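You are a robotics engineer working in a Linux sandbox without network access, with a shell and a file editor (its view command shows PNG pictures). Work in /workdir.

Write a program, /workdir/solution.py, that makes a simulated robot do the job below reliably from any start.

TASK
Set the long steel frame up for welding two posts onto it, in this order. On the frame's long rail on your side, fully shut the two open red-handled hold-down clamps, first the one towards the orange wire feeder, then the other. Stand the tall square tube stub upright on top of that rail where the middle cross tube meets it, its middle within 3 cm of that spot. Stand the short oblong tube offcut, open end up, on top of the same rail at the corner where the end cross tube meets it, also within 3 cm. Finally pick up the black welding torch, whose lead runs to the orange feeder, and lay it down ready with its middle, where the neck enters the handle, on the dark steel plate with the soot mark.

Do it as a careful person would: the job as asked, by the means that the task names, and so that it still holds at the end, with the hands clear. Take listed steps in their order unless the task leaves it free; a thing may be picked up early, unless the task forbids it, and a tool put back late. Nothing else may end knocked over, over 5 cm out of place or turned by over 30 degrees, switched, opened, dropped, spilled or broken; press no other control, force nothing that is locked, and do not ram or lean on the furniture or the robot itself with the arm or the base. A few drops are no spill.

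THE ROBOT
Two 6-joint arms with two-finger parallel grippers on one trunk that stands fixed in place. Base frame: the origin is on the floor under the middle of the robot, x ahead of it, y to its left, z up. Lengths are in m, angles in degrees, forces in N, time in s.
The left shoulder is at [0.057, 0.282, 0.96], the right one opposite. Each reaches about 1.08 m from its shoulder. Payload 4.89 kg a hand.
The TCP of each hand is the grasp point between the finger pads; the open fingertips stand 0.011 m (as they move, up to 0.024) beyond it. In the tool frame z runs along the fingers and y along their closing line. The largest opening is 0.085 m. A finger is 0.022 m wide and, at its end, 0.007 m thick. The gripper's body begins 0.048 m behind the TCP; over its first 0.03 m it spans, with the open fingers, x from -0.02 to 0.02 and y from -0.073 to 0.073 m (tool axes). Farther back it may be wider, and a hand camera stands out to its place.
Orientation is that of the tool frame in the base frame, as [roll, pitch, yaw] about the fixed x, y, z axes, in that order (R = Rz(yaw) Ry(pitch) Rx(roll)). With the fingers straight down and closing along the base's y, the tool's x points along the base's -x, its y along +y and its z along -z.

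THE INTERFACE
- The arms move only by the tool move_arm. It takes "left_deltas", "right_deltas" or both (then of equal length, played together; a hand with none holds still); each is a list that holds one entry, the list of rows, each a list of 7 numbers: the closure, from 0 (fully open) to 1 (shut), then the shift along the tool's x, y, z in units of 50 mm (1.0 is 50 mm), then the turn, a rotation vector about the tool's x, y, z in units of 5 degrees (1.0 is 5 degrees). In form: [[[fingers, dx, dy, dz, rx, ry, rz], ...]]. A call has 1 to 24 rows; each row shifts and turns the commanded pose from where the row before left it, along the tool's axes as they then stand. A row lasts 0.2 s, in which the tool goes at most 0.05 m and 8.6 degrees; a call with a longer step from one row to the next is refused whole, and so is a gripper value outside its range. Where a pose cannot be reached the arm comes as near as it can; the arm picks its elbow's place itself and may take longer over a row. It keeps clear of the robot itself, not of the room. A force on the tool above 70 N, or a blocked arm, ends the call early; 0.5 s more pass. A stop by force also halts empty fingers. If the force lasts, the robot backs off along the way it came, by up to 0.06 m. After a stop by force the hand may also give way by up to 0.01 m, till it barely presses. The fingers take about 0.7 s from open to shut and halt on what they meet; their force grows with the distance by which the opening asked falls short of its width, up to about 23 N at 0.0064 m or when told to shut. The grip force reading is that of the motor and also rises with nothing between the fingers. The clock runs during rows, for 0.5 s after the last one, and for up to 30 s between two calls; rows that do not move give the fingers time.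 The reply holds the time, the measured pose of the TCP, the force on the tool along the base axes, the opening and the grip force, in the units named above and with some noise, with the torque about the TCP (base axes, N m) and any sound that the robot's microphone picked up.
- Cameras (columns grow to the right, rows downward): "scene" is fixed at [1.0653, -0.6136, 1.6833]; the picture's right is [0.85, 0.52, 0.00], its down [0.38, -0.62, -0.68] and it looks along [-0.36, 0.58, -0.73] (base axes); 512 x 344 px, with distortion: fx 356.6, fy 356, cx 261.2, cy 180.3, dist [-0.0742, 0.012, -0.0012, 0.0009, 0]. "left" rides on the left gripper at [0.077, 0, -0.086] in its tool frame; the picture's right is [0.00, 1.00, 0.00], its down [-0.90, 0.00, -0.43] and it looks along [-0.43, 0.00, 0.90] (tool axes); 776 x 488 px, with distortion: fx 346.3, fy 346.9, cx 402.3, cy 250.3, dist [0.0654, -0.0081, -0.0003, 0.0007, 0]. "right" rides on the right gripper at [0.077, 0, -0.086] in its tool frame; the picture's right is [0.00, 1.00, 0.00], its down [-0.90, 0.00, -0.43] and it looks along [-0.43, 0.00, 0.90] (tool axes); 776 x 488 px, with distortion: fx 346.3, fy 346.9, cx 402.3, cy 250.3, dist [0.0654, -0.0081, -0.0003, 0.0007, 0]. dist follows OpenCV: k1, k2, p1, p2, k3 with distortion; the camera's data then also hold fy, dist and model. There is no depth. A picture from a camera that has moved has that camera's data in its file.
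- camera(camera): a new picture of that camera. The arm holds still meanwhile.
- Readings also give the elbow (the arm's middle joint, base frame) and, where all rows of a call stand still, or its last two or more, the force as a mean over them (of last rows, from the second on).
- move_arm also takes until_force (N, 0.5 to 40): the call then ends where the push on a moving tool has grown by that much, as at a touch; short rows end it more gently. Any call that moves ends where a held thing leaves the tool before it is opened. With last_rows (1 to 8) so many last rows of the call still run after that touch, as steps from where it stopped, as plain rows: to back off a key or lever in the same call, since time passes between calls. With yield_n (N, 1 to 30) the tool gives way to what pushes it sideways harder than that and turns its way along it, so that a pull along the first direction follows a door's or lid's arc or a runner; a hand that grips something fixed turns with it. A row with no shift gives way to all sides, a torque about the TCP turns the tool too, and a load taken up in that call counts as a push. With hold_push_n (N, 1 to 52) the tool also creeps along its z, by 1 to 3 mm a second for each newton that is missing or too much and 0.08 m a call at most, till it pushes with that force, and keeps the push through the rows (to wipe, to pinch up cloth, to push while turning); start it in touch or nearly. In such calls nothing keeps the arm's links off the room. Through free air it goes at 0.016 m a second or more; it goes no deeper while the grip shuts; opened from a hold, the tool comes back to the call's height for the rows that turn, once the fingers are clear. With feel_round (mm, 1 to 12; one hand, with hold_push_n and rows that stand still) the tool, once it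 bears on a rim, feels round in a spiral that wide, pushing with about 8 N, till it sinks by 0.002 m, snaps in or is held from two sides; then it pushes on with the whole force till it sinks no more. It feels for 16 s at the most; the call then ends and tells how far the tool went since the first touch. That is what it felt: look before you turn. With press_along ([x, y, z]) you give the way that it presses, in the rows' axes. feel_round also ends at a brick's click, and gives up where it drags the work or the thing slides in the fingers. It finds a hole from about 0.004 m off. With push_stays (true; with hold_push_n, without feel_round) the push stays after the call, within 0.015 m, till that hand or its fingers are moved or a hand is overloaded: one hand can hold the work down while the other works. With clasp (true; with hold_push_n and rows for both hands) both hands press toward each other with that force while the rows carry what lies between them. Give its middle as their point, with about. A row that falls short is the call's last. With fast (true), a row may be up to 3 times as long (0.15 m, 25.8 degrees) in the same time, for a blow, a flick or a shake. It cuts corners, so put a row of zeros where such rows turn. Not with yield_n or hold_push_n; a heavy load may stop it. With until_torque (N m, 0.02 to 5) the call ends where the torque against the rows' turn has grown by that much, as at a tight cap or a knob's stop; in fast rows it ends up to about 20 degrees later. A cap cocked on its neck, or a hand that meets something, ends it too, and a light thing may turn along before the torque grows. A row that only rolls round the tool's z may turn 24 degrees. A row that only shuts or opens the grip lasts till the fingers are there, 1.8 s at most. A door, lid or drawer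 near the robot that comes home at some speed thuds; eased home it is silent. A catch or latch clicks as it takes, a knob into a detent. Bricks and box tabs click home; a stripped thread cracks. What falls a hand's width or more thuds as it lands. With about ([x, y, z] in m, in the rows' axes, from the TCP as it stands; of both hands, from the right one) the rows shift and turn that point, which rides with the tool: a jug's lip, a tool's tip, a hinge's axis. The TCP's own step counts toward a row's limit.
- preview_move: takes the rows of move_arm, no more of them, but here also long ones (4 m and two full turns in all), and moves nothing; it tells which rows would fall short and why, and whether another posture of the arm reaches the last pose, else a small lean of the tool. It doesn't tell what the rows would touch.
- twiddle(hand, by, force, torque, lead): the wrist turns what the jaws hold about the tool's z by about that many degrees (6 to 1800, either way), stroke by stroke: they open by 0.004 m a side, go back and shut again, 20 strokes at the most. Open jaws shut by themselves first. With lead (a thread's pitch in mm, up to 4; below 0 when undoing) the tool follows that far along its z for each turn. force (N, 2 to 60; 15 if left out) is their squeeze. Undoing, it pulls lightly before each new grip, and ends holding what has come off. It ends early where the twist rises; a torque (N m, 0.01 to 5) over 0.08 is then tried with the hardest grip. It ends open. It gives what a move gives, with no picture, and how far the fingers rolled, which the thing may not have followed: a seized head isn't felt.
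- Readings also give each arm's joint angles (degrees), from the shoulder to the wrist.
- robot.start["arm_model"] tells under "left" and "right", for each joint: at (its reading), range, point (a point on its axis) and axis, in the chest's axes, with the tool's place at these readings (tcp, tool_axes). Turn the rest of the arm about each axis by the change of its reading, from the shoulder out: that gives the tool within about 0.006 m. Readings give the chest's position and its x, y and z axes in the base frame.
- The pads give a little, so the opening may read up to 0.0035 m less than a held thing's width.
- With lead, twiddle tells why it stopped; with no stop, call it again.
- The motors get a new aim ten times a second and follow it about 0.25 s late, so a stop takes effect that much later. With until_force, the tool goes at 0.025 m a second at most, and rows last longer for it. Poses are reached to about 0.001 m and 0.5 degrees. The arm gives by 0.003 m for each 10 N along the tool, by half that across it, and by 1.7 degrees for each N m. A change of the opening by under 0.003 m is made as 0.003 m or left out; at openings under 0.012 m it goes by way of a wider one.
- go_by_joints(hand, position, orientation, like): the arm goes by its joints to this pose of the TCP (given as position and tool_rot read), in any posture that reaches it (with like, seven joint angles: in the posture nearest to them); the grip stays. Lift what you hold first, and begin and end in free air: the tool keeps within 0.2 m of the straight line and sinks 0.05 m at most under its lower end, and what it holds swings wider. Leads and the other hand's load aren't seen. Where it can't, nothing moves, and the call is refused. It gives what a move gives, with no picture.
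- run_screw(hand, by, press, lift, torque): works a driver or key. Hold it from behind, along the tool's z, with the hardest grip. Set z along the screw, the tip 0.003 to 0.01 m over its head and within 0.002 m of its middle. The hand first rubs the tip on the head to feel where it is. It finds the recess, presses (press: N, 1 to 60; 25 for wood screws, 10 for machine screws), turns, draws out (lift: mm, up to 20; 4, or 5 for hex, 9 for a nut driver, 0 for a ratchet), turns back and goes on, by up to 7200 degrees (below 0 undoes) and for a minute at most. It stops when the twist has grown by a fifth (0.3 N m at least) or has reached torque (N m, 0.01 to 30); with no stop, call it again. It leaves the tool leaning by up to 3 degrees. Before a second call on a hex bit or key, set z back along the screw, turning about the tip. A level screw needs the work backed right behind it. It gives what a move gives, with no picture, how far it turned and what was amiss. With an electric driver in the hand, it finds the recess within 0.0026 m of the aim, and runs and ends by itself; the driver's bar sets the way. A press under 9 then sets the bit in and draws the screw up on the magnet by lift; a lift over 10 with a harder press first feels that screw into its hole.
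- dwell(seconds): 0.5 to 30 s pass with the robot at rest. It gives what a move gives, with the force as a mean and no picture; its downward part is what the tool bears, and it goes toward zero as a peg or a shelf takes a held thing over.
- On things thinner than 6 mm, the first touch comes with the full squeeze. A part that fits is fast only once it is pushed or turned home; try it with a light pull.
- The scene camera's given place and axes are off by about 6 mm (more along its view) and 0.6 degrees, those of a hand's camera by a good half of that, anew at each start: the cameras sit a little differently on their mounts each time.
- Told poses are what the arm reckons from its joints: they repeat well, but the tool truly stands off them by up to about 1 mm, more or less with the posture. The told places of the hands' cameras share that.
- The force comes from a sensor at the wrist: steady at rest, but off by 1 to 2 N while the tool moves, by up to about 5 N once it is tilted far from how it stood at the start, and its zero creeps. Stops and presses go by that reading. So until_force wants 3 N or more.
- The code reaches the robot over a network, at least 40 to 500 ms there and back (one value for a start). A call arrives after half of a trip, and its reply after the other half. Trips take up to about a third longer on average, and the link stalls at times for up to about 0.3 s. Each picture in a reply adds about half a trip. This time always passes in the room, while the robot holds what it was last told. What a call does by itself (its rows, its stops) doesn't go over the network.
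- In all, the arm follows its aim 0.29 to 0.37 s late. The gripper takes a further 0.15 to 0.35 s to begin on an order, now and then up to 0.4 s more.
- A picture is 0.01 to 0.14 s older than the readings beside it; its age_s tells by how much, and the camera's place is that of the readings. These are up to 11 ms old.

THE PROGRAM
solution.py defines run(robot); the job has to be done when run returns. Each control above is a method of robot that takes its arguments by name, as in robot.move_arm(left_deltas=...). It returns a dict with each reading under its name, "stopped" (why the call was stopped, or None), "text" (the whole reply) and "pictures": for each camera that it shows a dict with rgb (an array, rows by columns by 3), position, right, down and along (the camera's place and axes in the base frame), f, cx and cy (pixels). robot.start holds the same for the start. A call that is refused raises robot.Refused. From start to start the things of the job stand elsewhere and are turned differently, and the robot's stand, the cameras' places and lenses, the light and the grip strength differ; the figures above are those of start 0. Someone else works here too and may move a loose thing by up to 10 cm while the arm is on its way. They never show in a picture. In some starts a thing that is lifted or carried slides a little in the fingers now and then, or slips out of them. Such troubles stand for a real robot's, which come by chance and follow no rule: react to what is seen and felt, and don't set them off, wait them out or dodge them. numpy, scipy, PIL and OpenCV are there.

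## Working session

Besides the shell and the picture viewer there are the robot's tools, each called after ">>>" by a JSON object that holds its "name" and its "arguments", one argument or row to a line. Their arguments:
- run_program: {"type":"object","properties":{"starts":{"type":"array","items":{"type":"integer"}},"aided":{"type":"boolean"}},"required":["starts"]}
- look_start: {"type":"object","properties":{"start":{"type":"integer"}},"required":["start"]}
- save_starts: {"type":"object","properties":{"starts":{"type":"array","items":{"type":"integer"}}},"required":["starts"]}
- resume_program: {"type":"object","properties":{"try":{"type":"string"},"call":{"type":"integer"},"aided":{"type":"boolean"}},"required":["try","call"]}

Start 0 reads:
time: 0.0
left_position: [0.5485, 0.2748, 1.1692]
left_tool_rot: [-179.8, 0.0, -179.7]
left_wrist_force: [0.0, 0.0, 0.0]
left_wrist_torque: [0.0, 0.0, 0.0]
left_width: 0.0851
left_grip_force: 0.1
left_joint angles: [1.2, 0.0, 0.0, 86.2, 86.2, 89.8, 1.5]
left_elbow: [0.06, 0.4128, 1.3849]
right_position: [0.5467, -0.2601, 1.2061]
right_tool_rot: [-180.0, 0.0, 180.0]
right_wrist_force: [0.0, 0.0, 0.0]
right_wrist_torque: [0.0, 0.0, 0.0]
right_width: 0.0851
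right_grip_force: 0.2
right_joint angles: [3.0, 1.0, 0.0, 79.7, 80.7, 90.0, 3.1]
right_elbow: [0.0669, -0.4131, 1.385]
chest position: [-0.0002, -0.0002, 0.9598]
chest axes: [[1.0, -0.0004, 0.0], [0.0004, 1.0, 0.0], [0.0, 0.0, 1.0]]
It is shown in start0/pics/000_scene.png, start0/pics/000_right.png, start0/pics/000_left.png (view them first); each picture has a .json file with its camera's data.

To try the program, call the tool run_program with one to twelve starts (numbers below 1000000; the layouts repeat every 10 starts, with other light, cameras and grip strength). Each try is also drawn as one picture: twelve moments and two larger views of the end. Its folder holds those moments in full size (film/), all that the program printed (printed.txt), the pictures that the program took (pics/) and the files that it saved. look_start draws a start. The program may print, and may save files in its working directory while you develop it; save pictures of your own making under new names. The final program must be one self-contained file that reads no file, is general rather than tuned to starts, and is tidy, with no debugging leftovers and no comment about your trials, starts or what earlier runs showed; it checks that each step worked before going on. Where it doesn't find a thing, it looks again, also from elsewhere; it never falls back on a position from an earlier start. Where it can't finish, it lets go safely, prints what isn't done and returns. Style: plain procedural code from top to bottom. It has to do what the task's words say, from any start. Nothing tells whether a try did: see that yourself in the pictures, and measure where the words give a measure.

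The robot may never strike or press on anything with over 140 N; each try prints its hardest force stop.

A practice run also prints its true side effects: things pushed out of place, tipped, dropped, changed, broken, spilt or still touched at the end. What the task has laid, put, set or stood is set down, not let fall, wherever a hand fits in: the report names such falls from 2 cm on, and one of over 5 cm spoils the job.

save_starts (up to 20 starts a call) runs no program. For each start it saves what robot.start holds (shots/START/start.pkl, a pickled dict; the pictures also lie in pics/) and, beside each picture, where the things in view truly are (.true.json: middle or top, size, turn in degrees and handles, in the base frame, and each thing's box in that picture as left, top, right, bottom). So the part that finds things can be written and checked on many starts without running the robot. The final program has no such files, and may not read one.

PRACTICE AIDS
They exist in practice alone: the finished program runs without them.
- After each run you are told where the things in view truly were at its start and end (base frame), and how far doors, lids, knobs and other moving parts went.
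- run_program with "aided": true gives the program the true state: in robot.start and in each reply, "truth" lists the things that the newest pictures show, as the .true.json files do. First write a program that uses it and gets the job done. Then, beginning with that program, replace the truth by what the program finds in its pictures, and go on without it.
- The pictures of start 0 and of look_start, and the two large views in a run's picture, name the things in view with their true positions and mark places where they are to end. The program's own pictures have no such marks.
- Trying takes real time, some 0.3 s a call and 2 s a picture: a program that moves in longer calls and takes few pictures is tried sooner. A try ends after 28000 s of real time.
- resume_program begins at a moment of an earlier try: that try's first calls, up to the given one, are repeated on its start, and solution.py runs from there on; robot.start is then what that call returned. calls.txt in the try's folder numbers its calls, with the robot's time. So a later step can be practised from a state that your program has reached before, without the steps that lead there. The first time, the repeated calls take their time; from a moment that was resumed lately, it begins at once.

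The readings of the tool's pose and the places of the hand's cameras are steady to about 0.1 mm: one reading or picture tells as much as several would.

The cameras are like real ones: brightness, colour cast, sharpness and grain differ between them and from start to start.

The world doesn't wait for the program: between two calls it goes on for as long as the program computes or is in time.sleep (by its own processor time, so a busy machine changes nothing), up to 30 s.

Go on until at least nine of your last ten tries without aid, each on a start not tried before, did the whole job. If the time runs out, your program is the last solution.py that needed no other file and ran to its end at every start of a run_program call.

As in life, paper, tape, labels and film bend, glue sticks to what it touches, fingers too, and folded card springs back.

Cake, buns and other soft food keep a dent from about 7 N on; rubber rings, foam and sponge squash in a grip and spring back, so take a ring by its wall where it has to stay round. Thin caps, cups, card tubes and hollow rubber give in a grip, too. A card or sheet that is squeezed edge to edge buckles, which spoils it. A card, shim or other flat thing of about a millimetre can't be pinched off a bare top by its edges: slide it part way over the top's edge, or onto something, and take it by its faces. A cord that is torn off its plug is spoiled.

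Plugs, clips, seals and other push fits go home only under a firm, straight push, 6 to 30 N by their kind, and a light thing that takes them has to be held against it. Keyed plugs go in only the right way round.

```bash
cd /workdir; ls -laR . | head -50; cat start0/pics/*.json; nproc; free -g; python3 -V
```

```text
.:
total 16
drwxr-xr-x  4 agent agent 4096 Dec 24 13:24 .
drwxr-xr-x 22 root  root  4096 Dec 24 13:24 ..
drwxr-xr-x  2 agent agent 4096 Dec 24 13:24 pics
drwxr-xr-x  3 agent agent 4096 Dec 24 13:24 start0

./pics:
total 8
drwxr-xr-x 2 agent agent 4096 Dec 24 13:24 .
drwxr-xr-x 4 agent agent 4096 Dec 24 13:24 ..

./start0:
total 12
drwxr-xr-x 3 agent agent 4096 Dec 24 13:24 .
drwxr-xr-x 4 agent agent 4096 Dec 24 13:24 ..
drwxr-xr-x 2 agent agent 4096 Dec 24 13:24 pics

./start0/pics:
total 1324
drwxr-xr-x 2 agent agent   4096 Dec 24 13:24 .
drwxr-xr-x 3 agent agent   4096 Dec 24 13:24 ..
-rw-r--r-- 1 agent agent    274 Jan  1  1970 000_left.json
-rw-r--r-- 1 agent agent 538983 Jan  1  1970 000_left.png
-rw-r--r-- 1 agent agent    276 Jan  1  1970 000_right.json
-rw-r--r-- 1 agent agent 510821 Jan  1  1970 000_right.png
-rw-r--r-- 1 agent agent    274 Jan  1  1970 000_scene.json
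-rw-r--r-- 1 agent agent 279739 Jan  1  1970 000_scene.png
{"position": [0.4721, 0.275, 1.2558], "right": [-0.0063, 1.0, -0.0044], "down": [0.9033, 0.0077, 0.429], "along": [0.4291, -0.0013, -0.9033], "f": 346.3, "cx": 402.3, "cy": 250.3, "fy": 346.9, "dist": [0.0654, -0.0081, -0.0003, 0.0007, 0], "model": "radial", "age_s": 0.016}{"position": [0.4706, -0.2596, 1.2929], "right": [0.0007, 1.0, -0.0009], "down": [0.9034, -0.0002, 0.4288], "along": [0.4288, -0.0012, -0.9034], "f": 346.3, "cx": 402.3, "cy": 250.3, "fy": 346.9, "dist": [0.0654, -0.0081, -0.0003, 0.0007, 0], "model": "radial", "age_s": 0.05}{"position": [1.0653, -0.6136, 1.6833], "right": [0.8528, 0.5223, 0.0], "down": [0.3817, -0.6233, -0.6825], "along": [-0.3564, 0.582, -0.7309], "f": 356.6, "cx": 261.2, "cy": 180.3, "fy": 356.0, "dist": [-0.0742, 0.012, -0.0012, 0.0009, 0], "model": "radial", "age_s": 0.02}2
               total        used        free      shared  buff/cache   available
Mem:               3           0           3           0           0           3
Swap:              0           0           0
Python 3.13.15
```

View /workdir/start0/pics/000_scene.png

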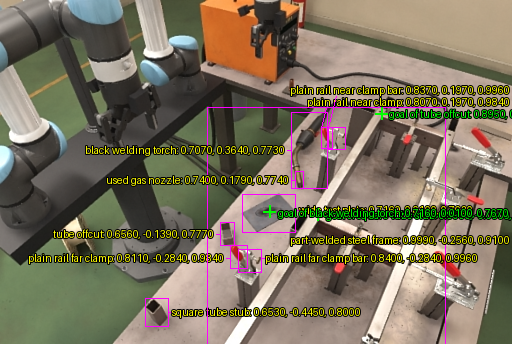

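View /workdir/start0/pics/000_right.png

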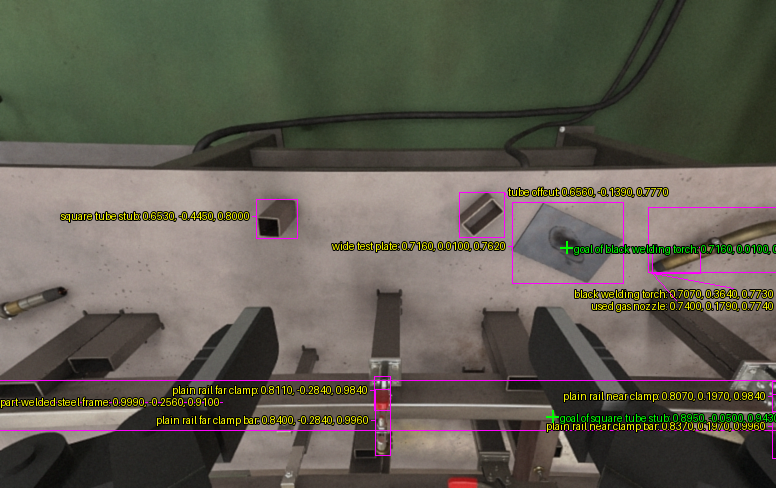

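View /workdir/start0/pics/000_left.png

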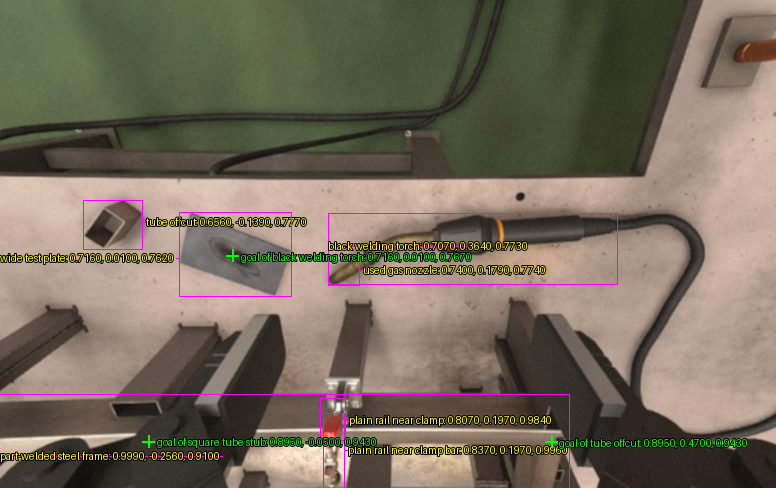

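>>> {"name": "save_starts", "arguments": {
  "starts": [0,1,2,3,4,5,6,7,8,9,10,11,12,13,14,15,16,17,18,19]
}}

```text
shots/0: start.pkl, pics/000_scene.true.json, pics/000_right.true.json, pics/000_left.true.json
shots/1: start.pkl, pics/000_scene.true.json, pics/000_right.true.json, pics/000_left.true.json
shots/2: start.pkl, pics/000_scene.true.json, pics/000_right.true.json, pics/000_left.true.json
shots/3: start.pkl, pics/000_scene.true.json, pics/000_right.true.json, pics/000_left.true.json
shots/4: start.pkl, pics/000_scene.true.json, pics/000_right.true.json, pics/000_left.true.json
shots/5: start.pkl, pics/000_scene.true.json, pics/000_right.true.json, pics/000_left.true.json
shots/6: start.pkl, pics/000_scene.true.json, pics/000_right.true.json, pics/000_left.true.json
shots/7: start.pkl, pics/000_scene.true.json, pics/000_right.true.json, pics/000_left.true.json
shots/8: start.pkl, pics/000_scene.true.json, pics/000_right.true.json, pics/000_left.true.json
shots/9: start.pkl, pics/000_scene.true.json, pics/000_right.true.json, pics/000_left.true.json
shots/10: start.pkl, pics/000_scene.true.json, pics/000_right.true.json, pics/000_left.true.json
shots/11: start.pkl, pics/000_scene.true.json, pics/000_right.true.json, pics/000_left.true.json
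shots/12: start.pkl, pics/000_scene.true.json, pics/000_right.true.json, pics/000_left.true.json
shots/13: start.pkl, pics/000_scene.true.json, pics/000_right.true.json, pics/000_left.true.json
shots/14: start.pkl, pics/000_scene.true.json, pics/000_right.true.json, pics/000_left.true.json
shots/15: start.pkl, pics/000_scene.true.json, pics/000_right.true.json, pics/000_left.true.json
shots/16: start.pkl, pics/000_scene.true.json, pics/000_right.true.json, pics/000_left.true.json
shots/17: start.pkl, pics/000_scene.true.json, pics/000_right.true.json, pics/000_left.true.json
shots/18: start.pkl, pics/000_scene.true.json, pics/000_right.true.json, pics/000_left.true.json
shots/19: start.pkl, pics/000_scene.true.json, pics/000_right.true.json, pics/000_left.true.json
```

>>> {"name": "look_start", "arguments": {
  "start": 1
}}

```text
time: 0.0
left_position: [0.4402, 0.1772, 1.2344]
left_tool_rot: [179.9, -0.2, -180.0]
left_wrist_force: [0.0, 0.0, 0.0]
left_wrist_torque: [0.0, 0.0, 0.0]
left_width: 0.0852
left_grip_force: 0.0
left_joint angles: [15.3, -6.6, 0.0, 82.7, 75.9, 90.0, 15.3]
left_elbow: [0.0111, 0.4261, 1.3821]
right_position: [0.5194, -0.2113, 1.1796]
right_tool_rot: [-180.0, 0.0, 179.9]
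right_wrist_force: [0.0, 0.0, 0.0]
right_wrist_torque: [0.0, 0.0, 0.0]
right_width: 0.0852
right_grip_force: 0.0
right_joint angles: [9.1, -0.5, 0.0, 85.1, 84.6, 90.0, 9.1]
right_elbow: [0.055, -0.4141, 1.385]
chest position: [0.0001, -0.0, 0.9601]
chest axes: [[1.0, -0.0004, 0.0], [0.0004, 1.0, 0.0], [0.0, 0.0, 1.0]]
pictures: runs/002_start1/pics/000_scene.png, runs/002_start1/pics/000_right.png, runs/002_start1/pics/000_left.png
```

```bash
cd /workdir; ls shots/0 shots/0/pics; for c in scene right left; do cat shots/0/pics/000_$c.true.json; echo; done; python3 -c "
import pickle
d=pickle.load(open('shots/0/start.pkl','rb'))
for k,v in d.items():
    if k=='pictures':
        for c,p in v.items(): print(c,{a:(b if a!='rgb' else b.shape) for a,b in p.items()})
    else: print(k,repr(v))
"; pip list 2>/dev/null
```

```text
shots/0:
pics
start.pkl

shots/0/pics:
000_left.json
000_left.png
000_left.true.json
000_right.json
000_right.png
000_right.true.json
000_scene.json
000_scene.png
000_scene.true.json
{"time_s": 0.0, "things": [{"name": "plain rail near clamp", "centre": [0.807, 0.197, 0.984], "handles": [[0.799, 0.197, 1.0]], "moves": "turns", "axis": [0.0, 1.0, 0.0], "pivot": [0.815, 0.197, 0.956], "now": 62.0, "shut_open": [0.0, 62.0], "box": [321, 127, 332, 148]}, {"name": "plain rail far clamp", "centre": [0.811, -0.284, 0.984], "handles": [[0.803, -0.284, 1.0]], "moves": "turns", "axis": [0.0, 1.0, 0.0], "pivot": [0.819, -0.284, 0.956], "now": 62.0, "shut_open": [0.0, 62.0], "box": [230, 245, 247, 268]}, {"name": "square tube stub", "centre": [0.653, -0.445, 0.8], "size": [0.03, 0.03, 0.08], "yaw": 85.0, "tilt": 0, "foot_top_z": [0.76, 0.84], "box": [145, 298, 168, 326]}, {"name": "part-welded steel frame", "centre": [0.999, -0.256, 0.91], "size": [0.24, 1.511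, 0.06], "yaw": 180.0, "tilt": 0, "foot_top_z": [0.88, 0.94], "box": [207, 107, 445, 367]}, {"name": "tube offcut", "centre": [0.656, -0.139, 0.777], "size": [0.03, 0.06, 0.035], "yaw": -135.0, "tilt": 0, "foot_top_z": [0.76, 0.795], "box": [220, 222, 234, 245]}, {"name": "black welding torch", "centre": [0.707, 0.364, 0.773], "size": [0.224, 0.06, 0.394], "yaw": 44.0, "tilt": 103, "foot_top_z": [0.66, 0.885], "handles": [[0.664, 0.482, 0.783]], "box": [291, 112, 327, 188]}, {"name": "wide test plate", "centre": [0.716, 0.01, 0.762], "size": [0.15, 0.09, 0.004], "yaw": -115.0, "tilt": 0, "foot_top_z": [0.76, 0.764], "box": [242, 194, 295, 232]}, {"name": "plain rail near clamp bar", "centre": [0.837, 0.197, 0.996], "moves": "turns", "axis": [0.0, -1.0, 0.0], "pivot": [0.839, 0.197, 0.96], "now": 90.0, "shut_open": [0.0, 90.0], "box": [328, 127, 345, 149]}, {"name": "plain rail far clamp bar", "centre": [0.84, -0.284, 0.996], "moves": "turns", "axis": [0.0, -1.0, 0.0], "pivot": [0.843, -0.284, 0.96], "now": 90.0, "shut_open": [0.0, 90.0], "box": [238, 249, 261, 272]}, {"name": "used gas nozzle", "centre": [0.74, 0.179, 0.774], "size": [0.021, 0.021, 0.056], "yaw": 44.0, "tilt": 103, "foot_top_z": [0.754, 0.794], "box": [295, 171, 303, 188]}]}
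{"time_s": 0.0, "things": [{"name": "plain rail near clamp", "centre": [0.807, 0.197, 0.984], "handles": [[0.799, 0.197, 1.0]], "moves": "turns", "axis": [0.0, 1.0, 0.0], "pivot": [0.815, 0.197, 0.956], "now": 62.0, "shut_open": [0.0, 62.0], "box": [772, 381, 822, 411]}, {"name": "plain rail far clamp", "centre": [0.811, -0.284, 0.984], "handles": [[0.803, -0.284, 1.0]], "moves": "turns", "axis": [0.0, 1.0, 0.0], "pivot": [0.819, -0.284, 0.956], "now": 62.0, "shut_open": [0.0, 62.0], "box": [374, 376, 390, 410]}, {"name": "square tube stub", "centre": [0.653, -0.445, 0.8], "size": [0.03, 0.03, 0.08], "yaw": 85.0, "tilt": 0, "foot_top_z": [0.76, 0.84], "box": [256, 199, 297, 238]}, {"name": "part-welded steel frame", "centre": [0.999, -0.256, 0.91], "size": [0.24, 1.511, 0.06], "yaw": 180.0, "tilt": 0, "foot_top_z": [0.88, 0.94], "box": [-16, 380, 823, 430]}, {"name": "tube offcut", "centre": [0.656, -0.139, 0.777], "size": [0.03, 0.06, 0.035], "yaw": -135.0, "tilt": 0, "foot_top_z": [0.76, 0.795], "box": [459, 192, 504, 237]}, {"name": "black welding torch", "centre": [0.707, 0.364, 0.773], "size": [0.224, 0.06, 0.394], "yaw": 44.0, "tilt": 103, "foot_top_z": [0.66, 0.885], "handles": [[0.664, 0.482, 0.783]], "box": [648, 207, 819, 272]}, {"name": "wide test plate", "centre": [0.716, 0.01, 0.762], "size": [0.15, 0.09, 0.004], "yaw": -115.0, "tilt": 0, "foot_top_z": [0.76, 0.764], "box": [512, 202, 623, 283]}, {"name": "plain rail near clamp bar", "centre": [0.837, 0.197, 0.996], "moves": "turns", "axis": [0.0, -1.0, 0.0], "pivot": [0.839, 0.197, 0.96], "now": 90.0, "shut_open": [0.0, 90.0], "box": [772, 394, 824, 458]}, {"name": "plain rail far clamp bar", "centre": [0.84, -0.284, 0.996], "moves": "turns", "axis": [0.0, -1.0, 0.0], "pivot": [0.843, -0.284, 0.96], "now":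 90.0, "shut_open": [0.0, 90.0], "box": [375, 389, 390, 455]}, {"name": "used gas nozzle", "centre": [0.74, 0.179, 0.774], "size": [0.021, 0.021, 0.056], "yaw": 44.0, "tilt": 103, "foot_top_z": [0.754, 0.794], "box": [652, 247, 700, 273]}]}
{"time_s": 0.0, "things": [{"name": "plain rail near clamp", "centre": [0.807, 0.197, 0.984], "handles": [[0.799, 0.197, 1.0]], "moves": "turns", "axis": [0.0, 1.0, 0.0], "pivot": [0.815, 0.197, 0.956], "now": 62.0, "shut_open": [0.0, 62.0], "box": [320, 398, 345, 440]}, {"name": "plain rail far clamp", "centre": [0.811, -0.284, 0.984], "handles": [[0.803, -0.284, 1.0]], "moves": "turns", "axis": [0.0, 1.0, 0.0], "pivot": [0.819, -0.284, 0.956], "now": 62.0, "shut_open": [0.0, 62.0]}, {"name": "square tube stub", "centre": [0.653, -0.445, 0.8], "size": [0.03, 0.03, 0.08], "yaw": 85.0, "tilt": 0, "foot_top_z": [0.76, 0.84]}, {"name": "part-welded steel frame", "centre": [0.999, -0.256, 0.91], "size": [0.24, 1.511, 0.06], "yaw": 180.0, "tilt": 0, "foot_top_z": [0.88, 0.94], "box": [-20, 394, 569, 516]}, {"name": "tube offcut", "centre": [0.656, -0.139, 0.777], "size": [0.03, 0.06, 0.035], "yaw": -135.0, "tilt": 0, "foot_top_z": [0.76, 0.795], "box": [83, 200, 142, 249]}, {"name": "black welding torch", "centre": [0.707, 0.364, 0.773], "size": [0.224, 0.06, 0.394], "yaw": 44.0, "tilt": 103, "foot_top_z": [0.66, 0.885], "handles": [[0.664, 0.482, 0.783]], "box": [328, 213, 617, 284]}, {"name": "wide test plate", "centre": [0.716, 0.01, 0.762], "size": [0.15, 0.09, 0.004], "yaw": -115.0, "tilt": 0, "foot_top_z": [0.76, 0.764], "box": [179, 212, 291, 296]}, {"name": "plain rail near clamp bar", "centre": [0.837, 0.197, 0.996], "moves": "turns", "axis": [0.0, -1.0, 0.0], "pivot": [0.839, 0.197, 0.96], "now": 90.0, "shut_open": [0.0, 90.0], "box":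 [323, 413, 344, 488]}, {"name": "plain rail far clamp bar", "centre": [0.84, -0.284, 0.996], "moves": "turns", "axis": [0.0, -1.0, 0.0], "pivot": [0.843, -0.284, 0.96], "now": 90.0, "shut_open": [0.0, 90.0]}, {"name": "used gas nozzle", "centre": [0.74, 0.179, 0.774], "size": [0.021, 0.021, 0.056], "yaw": 44.0, "tilt": 103, "foot_top_z": [0.754, 0.794], "box": [328, 260, 359, 285]}]}
stopped None
text 'time: 0.0\nleft_position: [0.5485, 0.2748, 1.1692]\nleft_tool_rot: [-179.8, 0.0, -179.7]\nleft_wrist_force: [0.0, 0.0, 0.0]\nleft_wrist_torque: [0.0, 0.0, 0.0]\nleft_width: 0.0851\nleft_grip_force: 0.1\nleft_joint angles: [1.2, 0.0, 0.0, 86.2, 86.2, 89.8, 1.5]\nleft_elbow: [0.06, 0.4128, 1.3849]\nright_position: [0.5467, -0.2601, 1.2061]\nright_tool_rot: [-180.0, 0.0, 180.0]\nright_wrist_force: [0.0, 0.0, 0.0]\nright_wrist_torque: [0.0, 0.0, 0.0]\nright_width: 0.0851\nright_grip_force: 0.2\nright_joint angles: [3.0, 1.0, 0.0, 79.7, 80.7, 90.0, 3.1]\nright_elbow: [0.0669, -0.4131, 1.385]\nchest position: [-0.0002, -0.0002, 0.9598]\nchest axes: [[1.0, -0.0004, 0.0], [0.0004, 1.0, 0.0], [0.0, 0.0, 1.0]]'
time 0.0
left_position [0.5485, 0.2748, 1.1692]
left_tool_rot [-179.8, 0.0, -179.7]
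left_wrist_force [0.0, 0.0, 0.0]
left_wrist_torque [0.0, 0.0, 0.0]
left_width 0.0851
left_grip_force 0.1
left_joint angles [1.2, 0.0, 0.0, 86.2, 86.2, 89.8, 1.5]
left_elbow [0.06, 0.4128, 1.3849]
right_position [0.5467, -0.2601, 1.2061]
right_tool_rot [-180.0, 0.0, 180.0]
right_wrist_force [0.0, 0.0, 0.0]
right_wrist_torque [0.0, 0.0, 0.0]
right_width 0.0851
right_grip_force 0.2
right_joint angles [3.0, 1.0, 0.0, 79.7, 80.7, 90.0, 3.1]
right_elbow [0.0669, -0.4131, 1.385]
chest position [-0.0002, -0.0002, 0.9598]
chest axes [[1.0, -0.0004, 0.0], [0.0004, 1.0, 0.0], [0.0, 0.0, 1.0]]
scene {'position': array([ 1.0653, -0.6136,  1.6833]), 'right': array([0.8528, 0.5223, 0.    ]), 'down': array([ 0.3817, -0.6233, -0.6825]), 'along': array([-0.3564,  0.582 , -0.7309]), 'f': 356.6, 'cx': 261.2, 'cy': 180.3, 'fy': 356.0, 'dist': array([-0.0742,  0.012 , -0.0012,  0.0009,  0.    ]), 'model': 'radial', 'age_s': 0.02, 'rgb': (344, 512, 3)}
right {'position': array([ 0.4706, -0.2596,  1.2929]), 'right': array([ 7.e-04,  1.e+00, -9.e-04]), 'down': array([ 9.034e-01, -2.000e-04,  4.288e-01]), 'along': array([ 0.4288, -0.0012, -0.9034]), 'f': 346.3, 'cx': 402.3, 'cy': 250.3, 'fy': 346.9, 'dist': array([ 0.0654, -0.0081, -0.0003,  0.0007,  0.    ]), 'model': 'radial', 'age_s': 0.05, 'rgb': (488, 776, 3)}
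left {'position': array([0.4721, 0.275 , 1.2558]), 'right': array([-0.0063,  1.    , -0.0044]), 'down': array([0.9033, 0.0077, 0.429 ]), 'along': array([ 0.4291, -0.0013, -0.9033]), 'f': 346.3, 'cx': 402.3, 'cy': 250.3, 'fy': 346.9, 'dist': array([ 0.0654, -0.0081, -0.0003,  0.0007,  0.    ]), 'model': 'radial', 'age_s': 0.016, 'rgb': (488, 776, 3)}
arm_model {'left': {'at': [1.18, 0.0, 0.0, 86.16, 86.19, 89.77, 1.55], 'range': [[-170.0, 170.0], [-95.0, 112.0], [0.0, 0.0], [2.0, 164.0], [-66.0, 273.0], [-170.0, 170.0], [-175.0, 175.0]], 'point': [[0.06, 0.42, 0.0], [0.0572, 0.282, 0.0], [0.0572, 0.282, 0.0], [0.0599, 0.413, 0.425], [0.4509, 0.4049, 0.4513], [0.4483, 0.278, 0.4513], [0.5483, 0.2755, 0.3513]], 'axis': [[0.0, 0.0, -1.0], [0.0206, 0.9998, 0.0], [0.0, 0.0, 0.0], [0.0206, 0.9998, 0.0], [-0.0206, -0.9998, 0.0], [0.9998, -0.0206, 0.0005], [-0.0004, 0.004, 1.0]], 'slides': [False, False, False, False, False, False, False], 'tcp': [0.5484, 0.2749, 0.2093], 'tool_axes': [[-1.0, -0.0063, -0.0004], [-0.0063, 1.0, -0.004], [0.0004, -0.004, -1.0]]}, 'right': {'at': [3.04, 1.05, 0.0, 79.67, 80.72, 90.01, 3.07], 'range': [[-170.0, 170.0], [-95.0, 112.0], [0.0, 0.0], [2.0, 164.0], [-66.0, 273.0], [-170.0, 170.0], [-175.0, 175.0]], 'point': [[0.06, -0.42, 0.0], [0.0527, -0.2822, 0.0], [0.0527, -0.2822, 0.0], [0.0674, -0.4126, 0.4249], [0.4537, -0.3921, 0.4881], [0.447, -0.2652, 0.4881], [0.5468, -0.2599, 0.3881]], 'axis': [[0.0, 0.0, 1.0], [-0.0531, 0.9986, 0.0], [0.0, 0.0, 0.0], [-0.0531, 0.9986, 0.0], [0.0531, -0.9986, 0.0], [-0.9986, -0.0531, 0.0001], [-0.0001, -0.0002, -1.0]], 'slides': [False, False, False, False, False, False, False], 'tcp': [0.5468, -0.26, 0.2461], 'tool_axes': [[-1.0, 0.0004, 0.0001], [0.0004, 1.0, -0.0002], [-0.0001, -0.0002, -1.0]]}}
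```

```bash
cd /workdir; mkdir -p v; python3 -c "
from PIL import Image
for k,rng in enumerate([range(0,6),range(6,12)]):
    W=Image.new('RGB',(512*3,344*2))
    for i,s in enumerate(rng):
        W.paste(Image.open(f'shots/{s}/pics/000_scene.png'),((i%3)*512,(i//3)*344))
    W.save(f'v/scenes{k}.png')
Image.open('shots/0/pics/000_scene.png').resize((1536,1032),Image.LANCZOS).save('v/s0.png')
"
```

```text
(no output)
```

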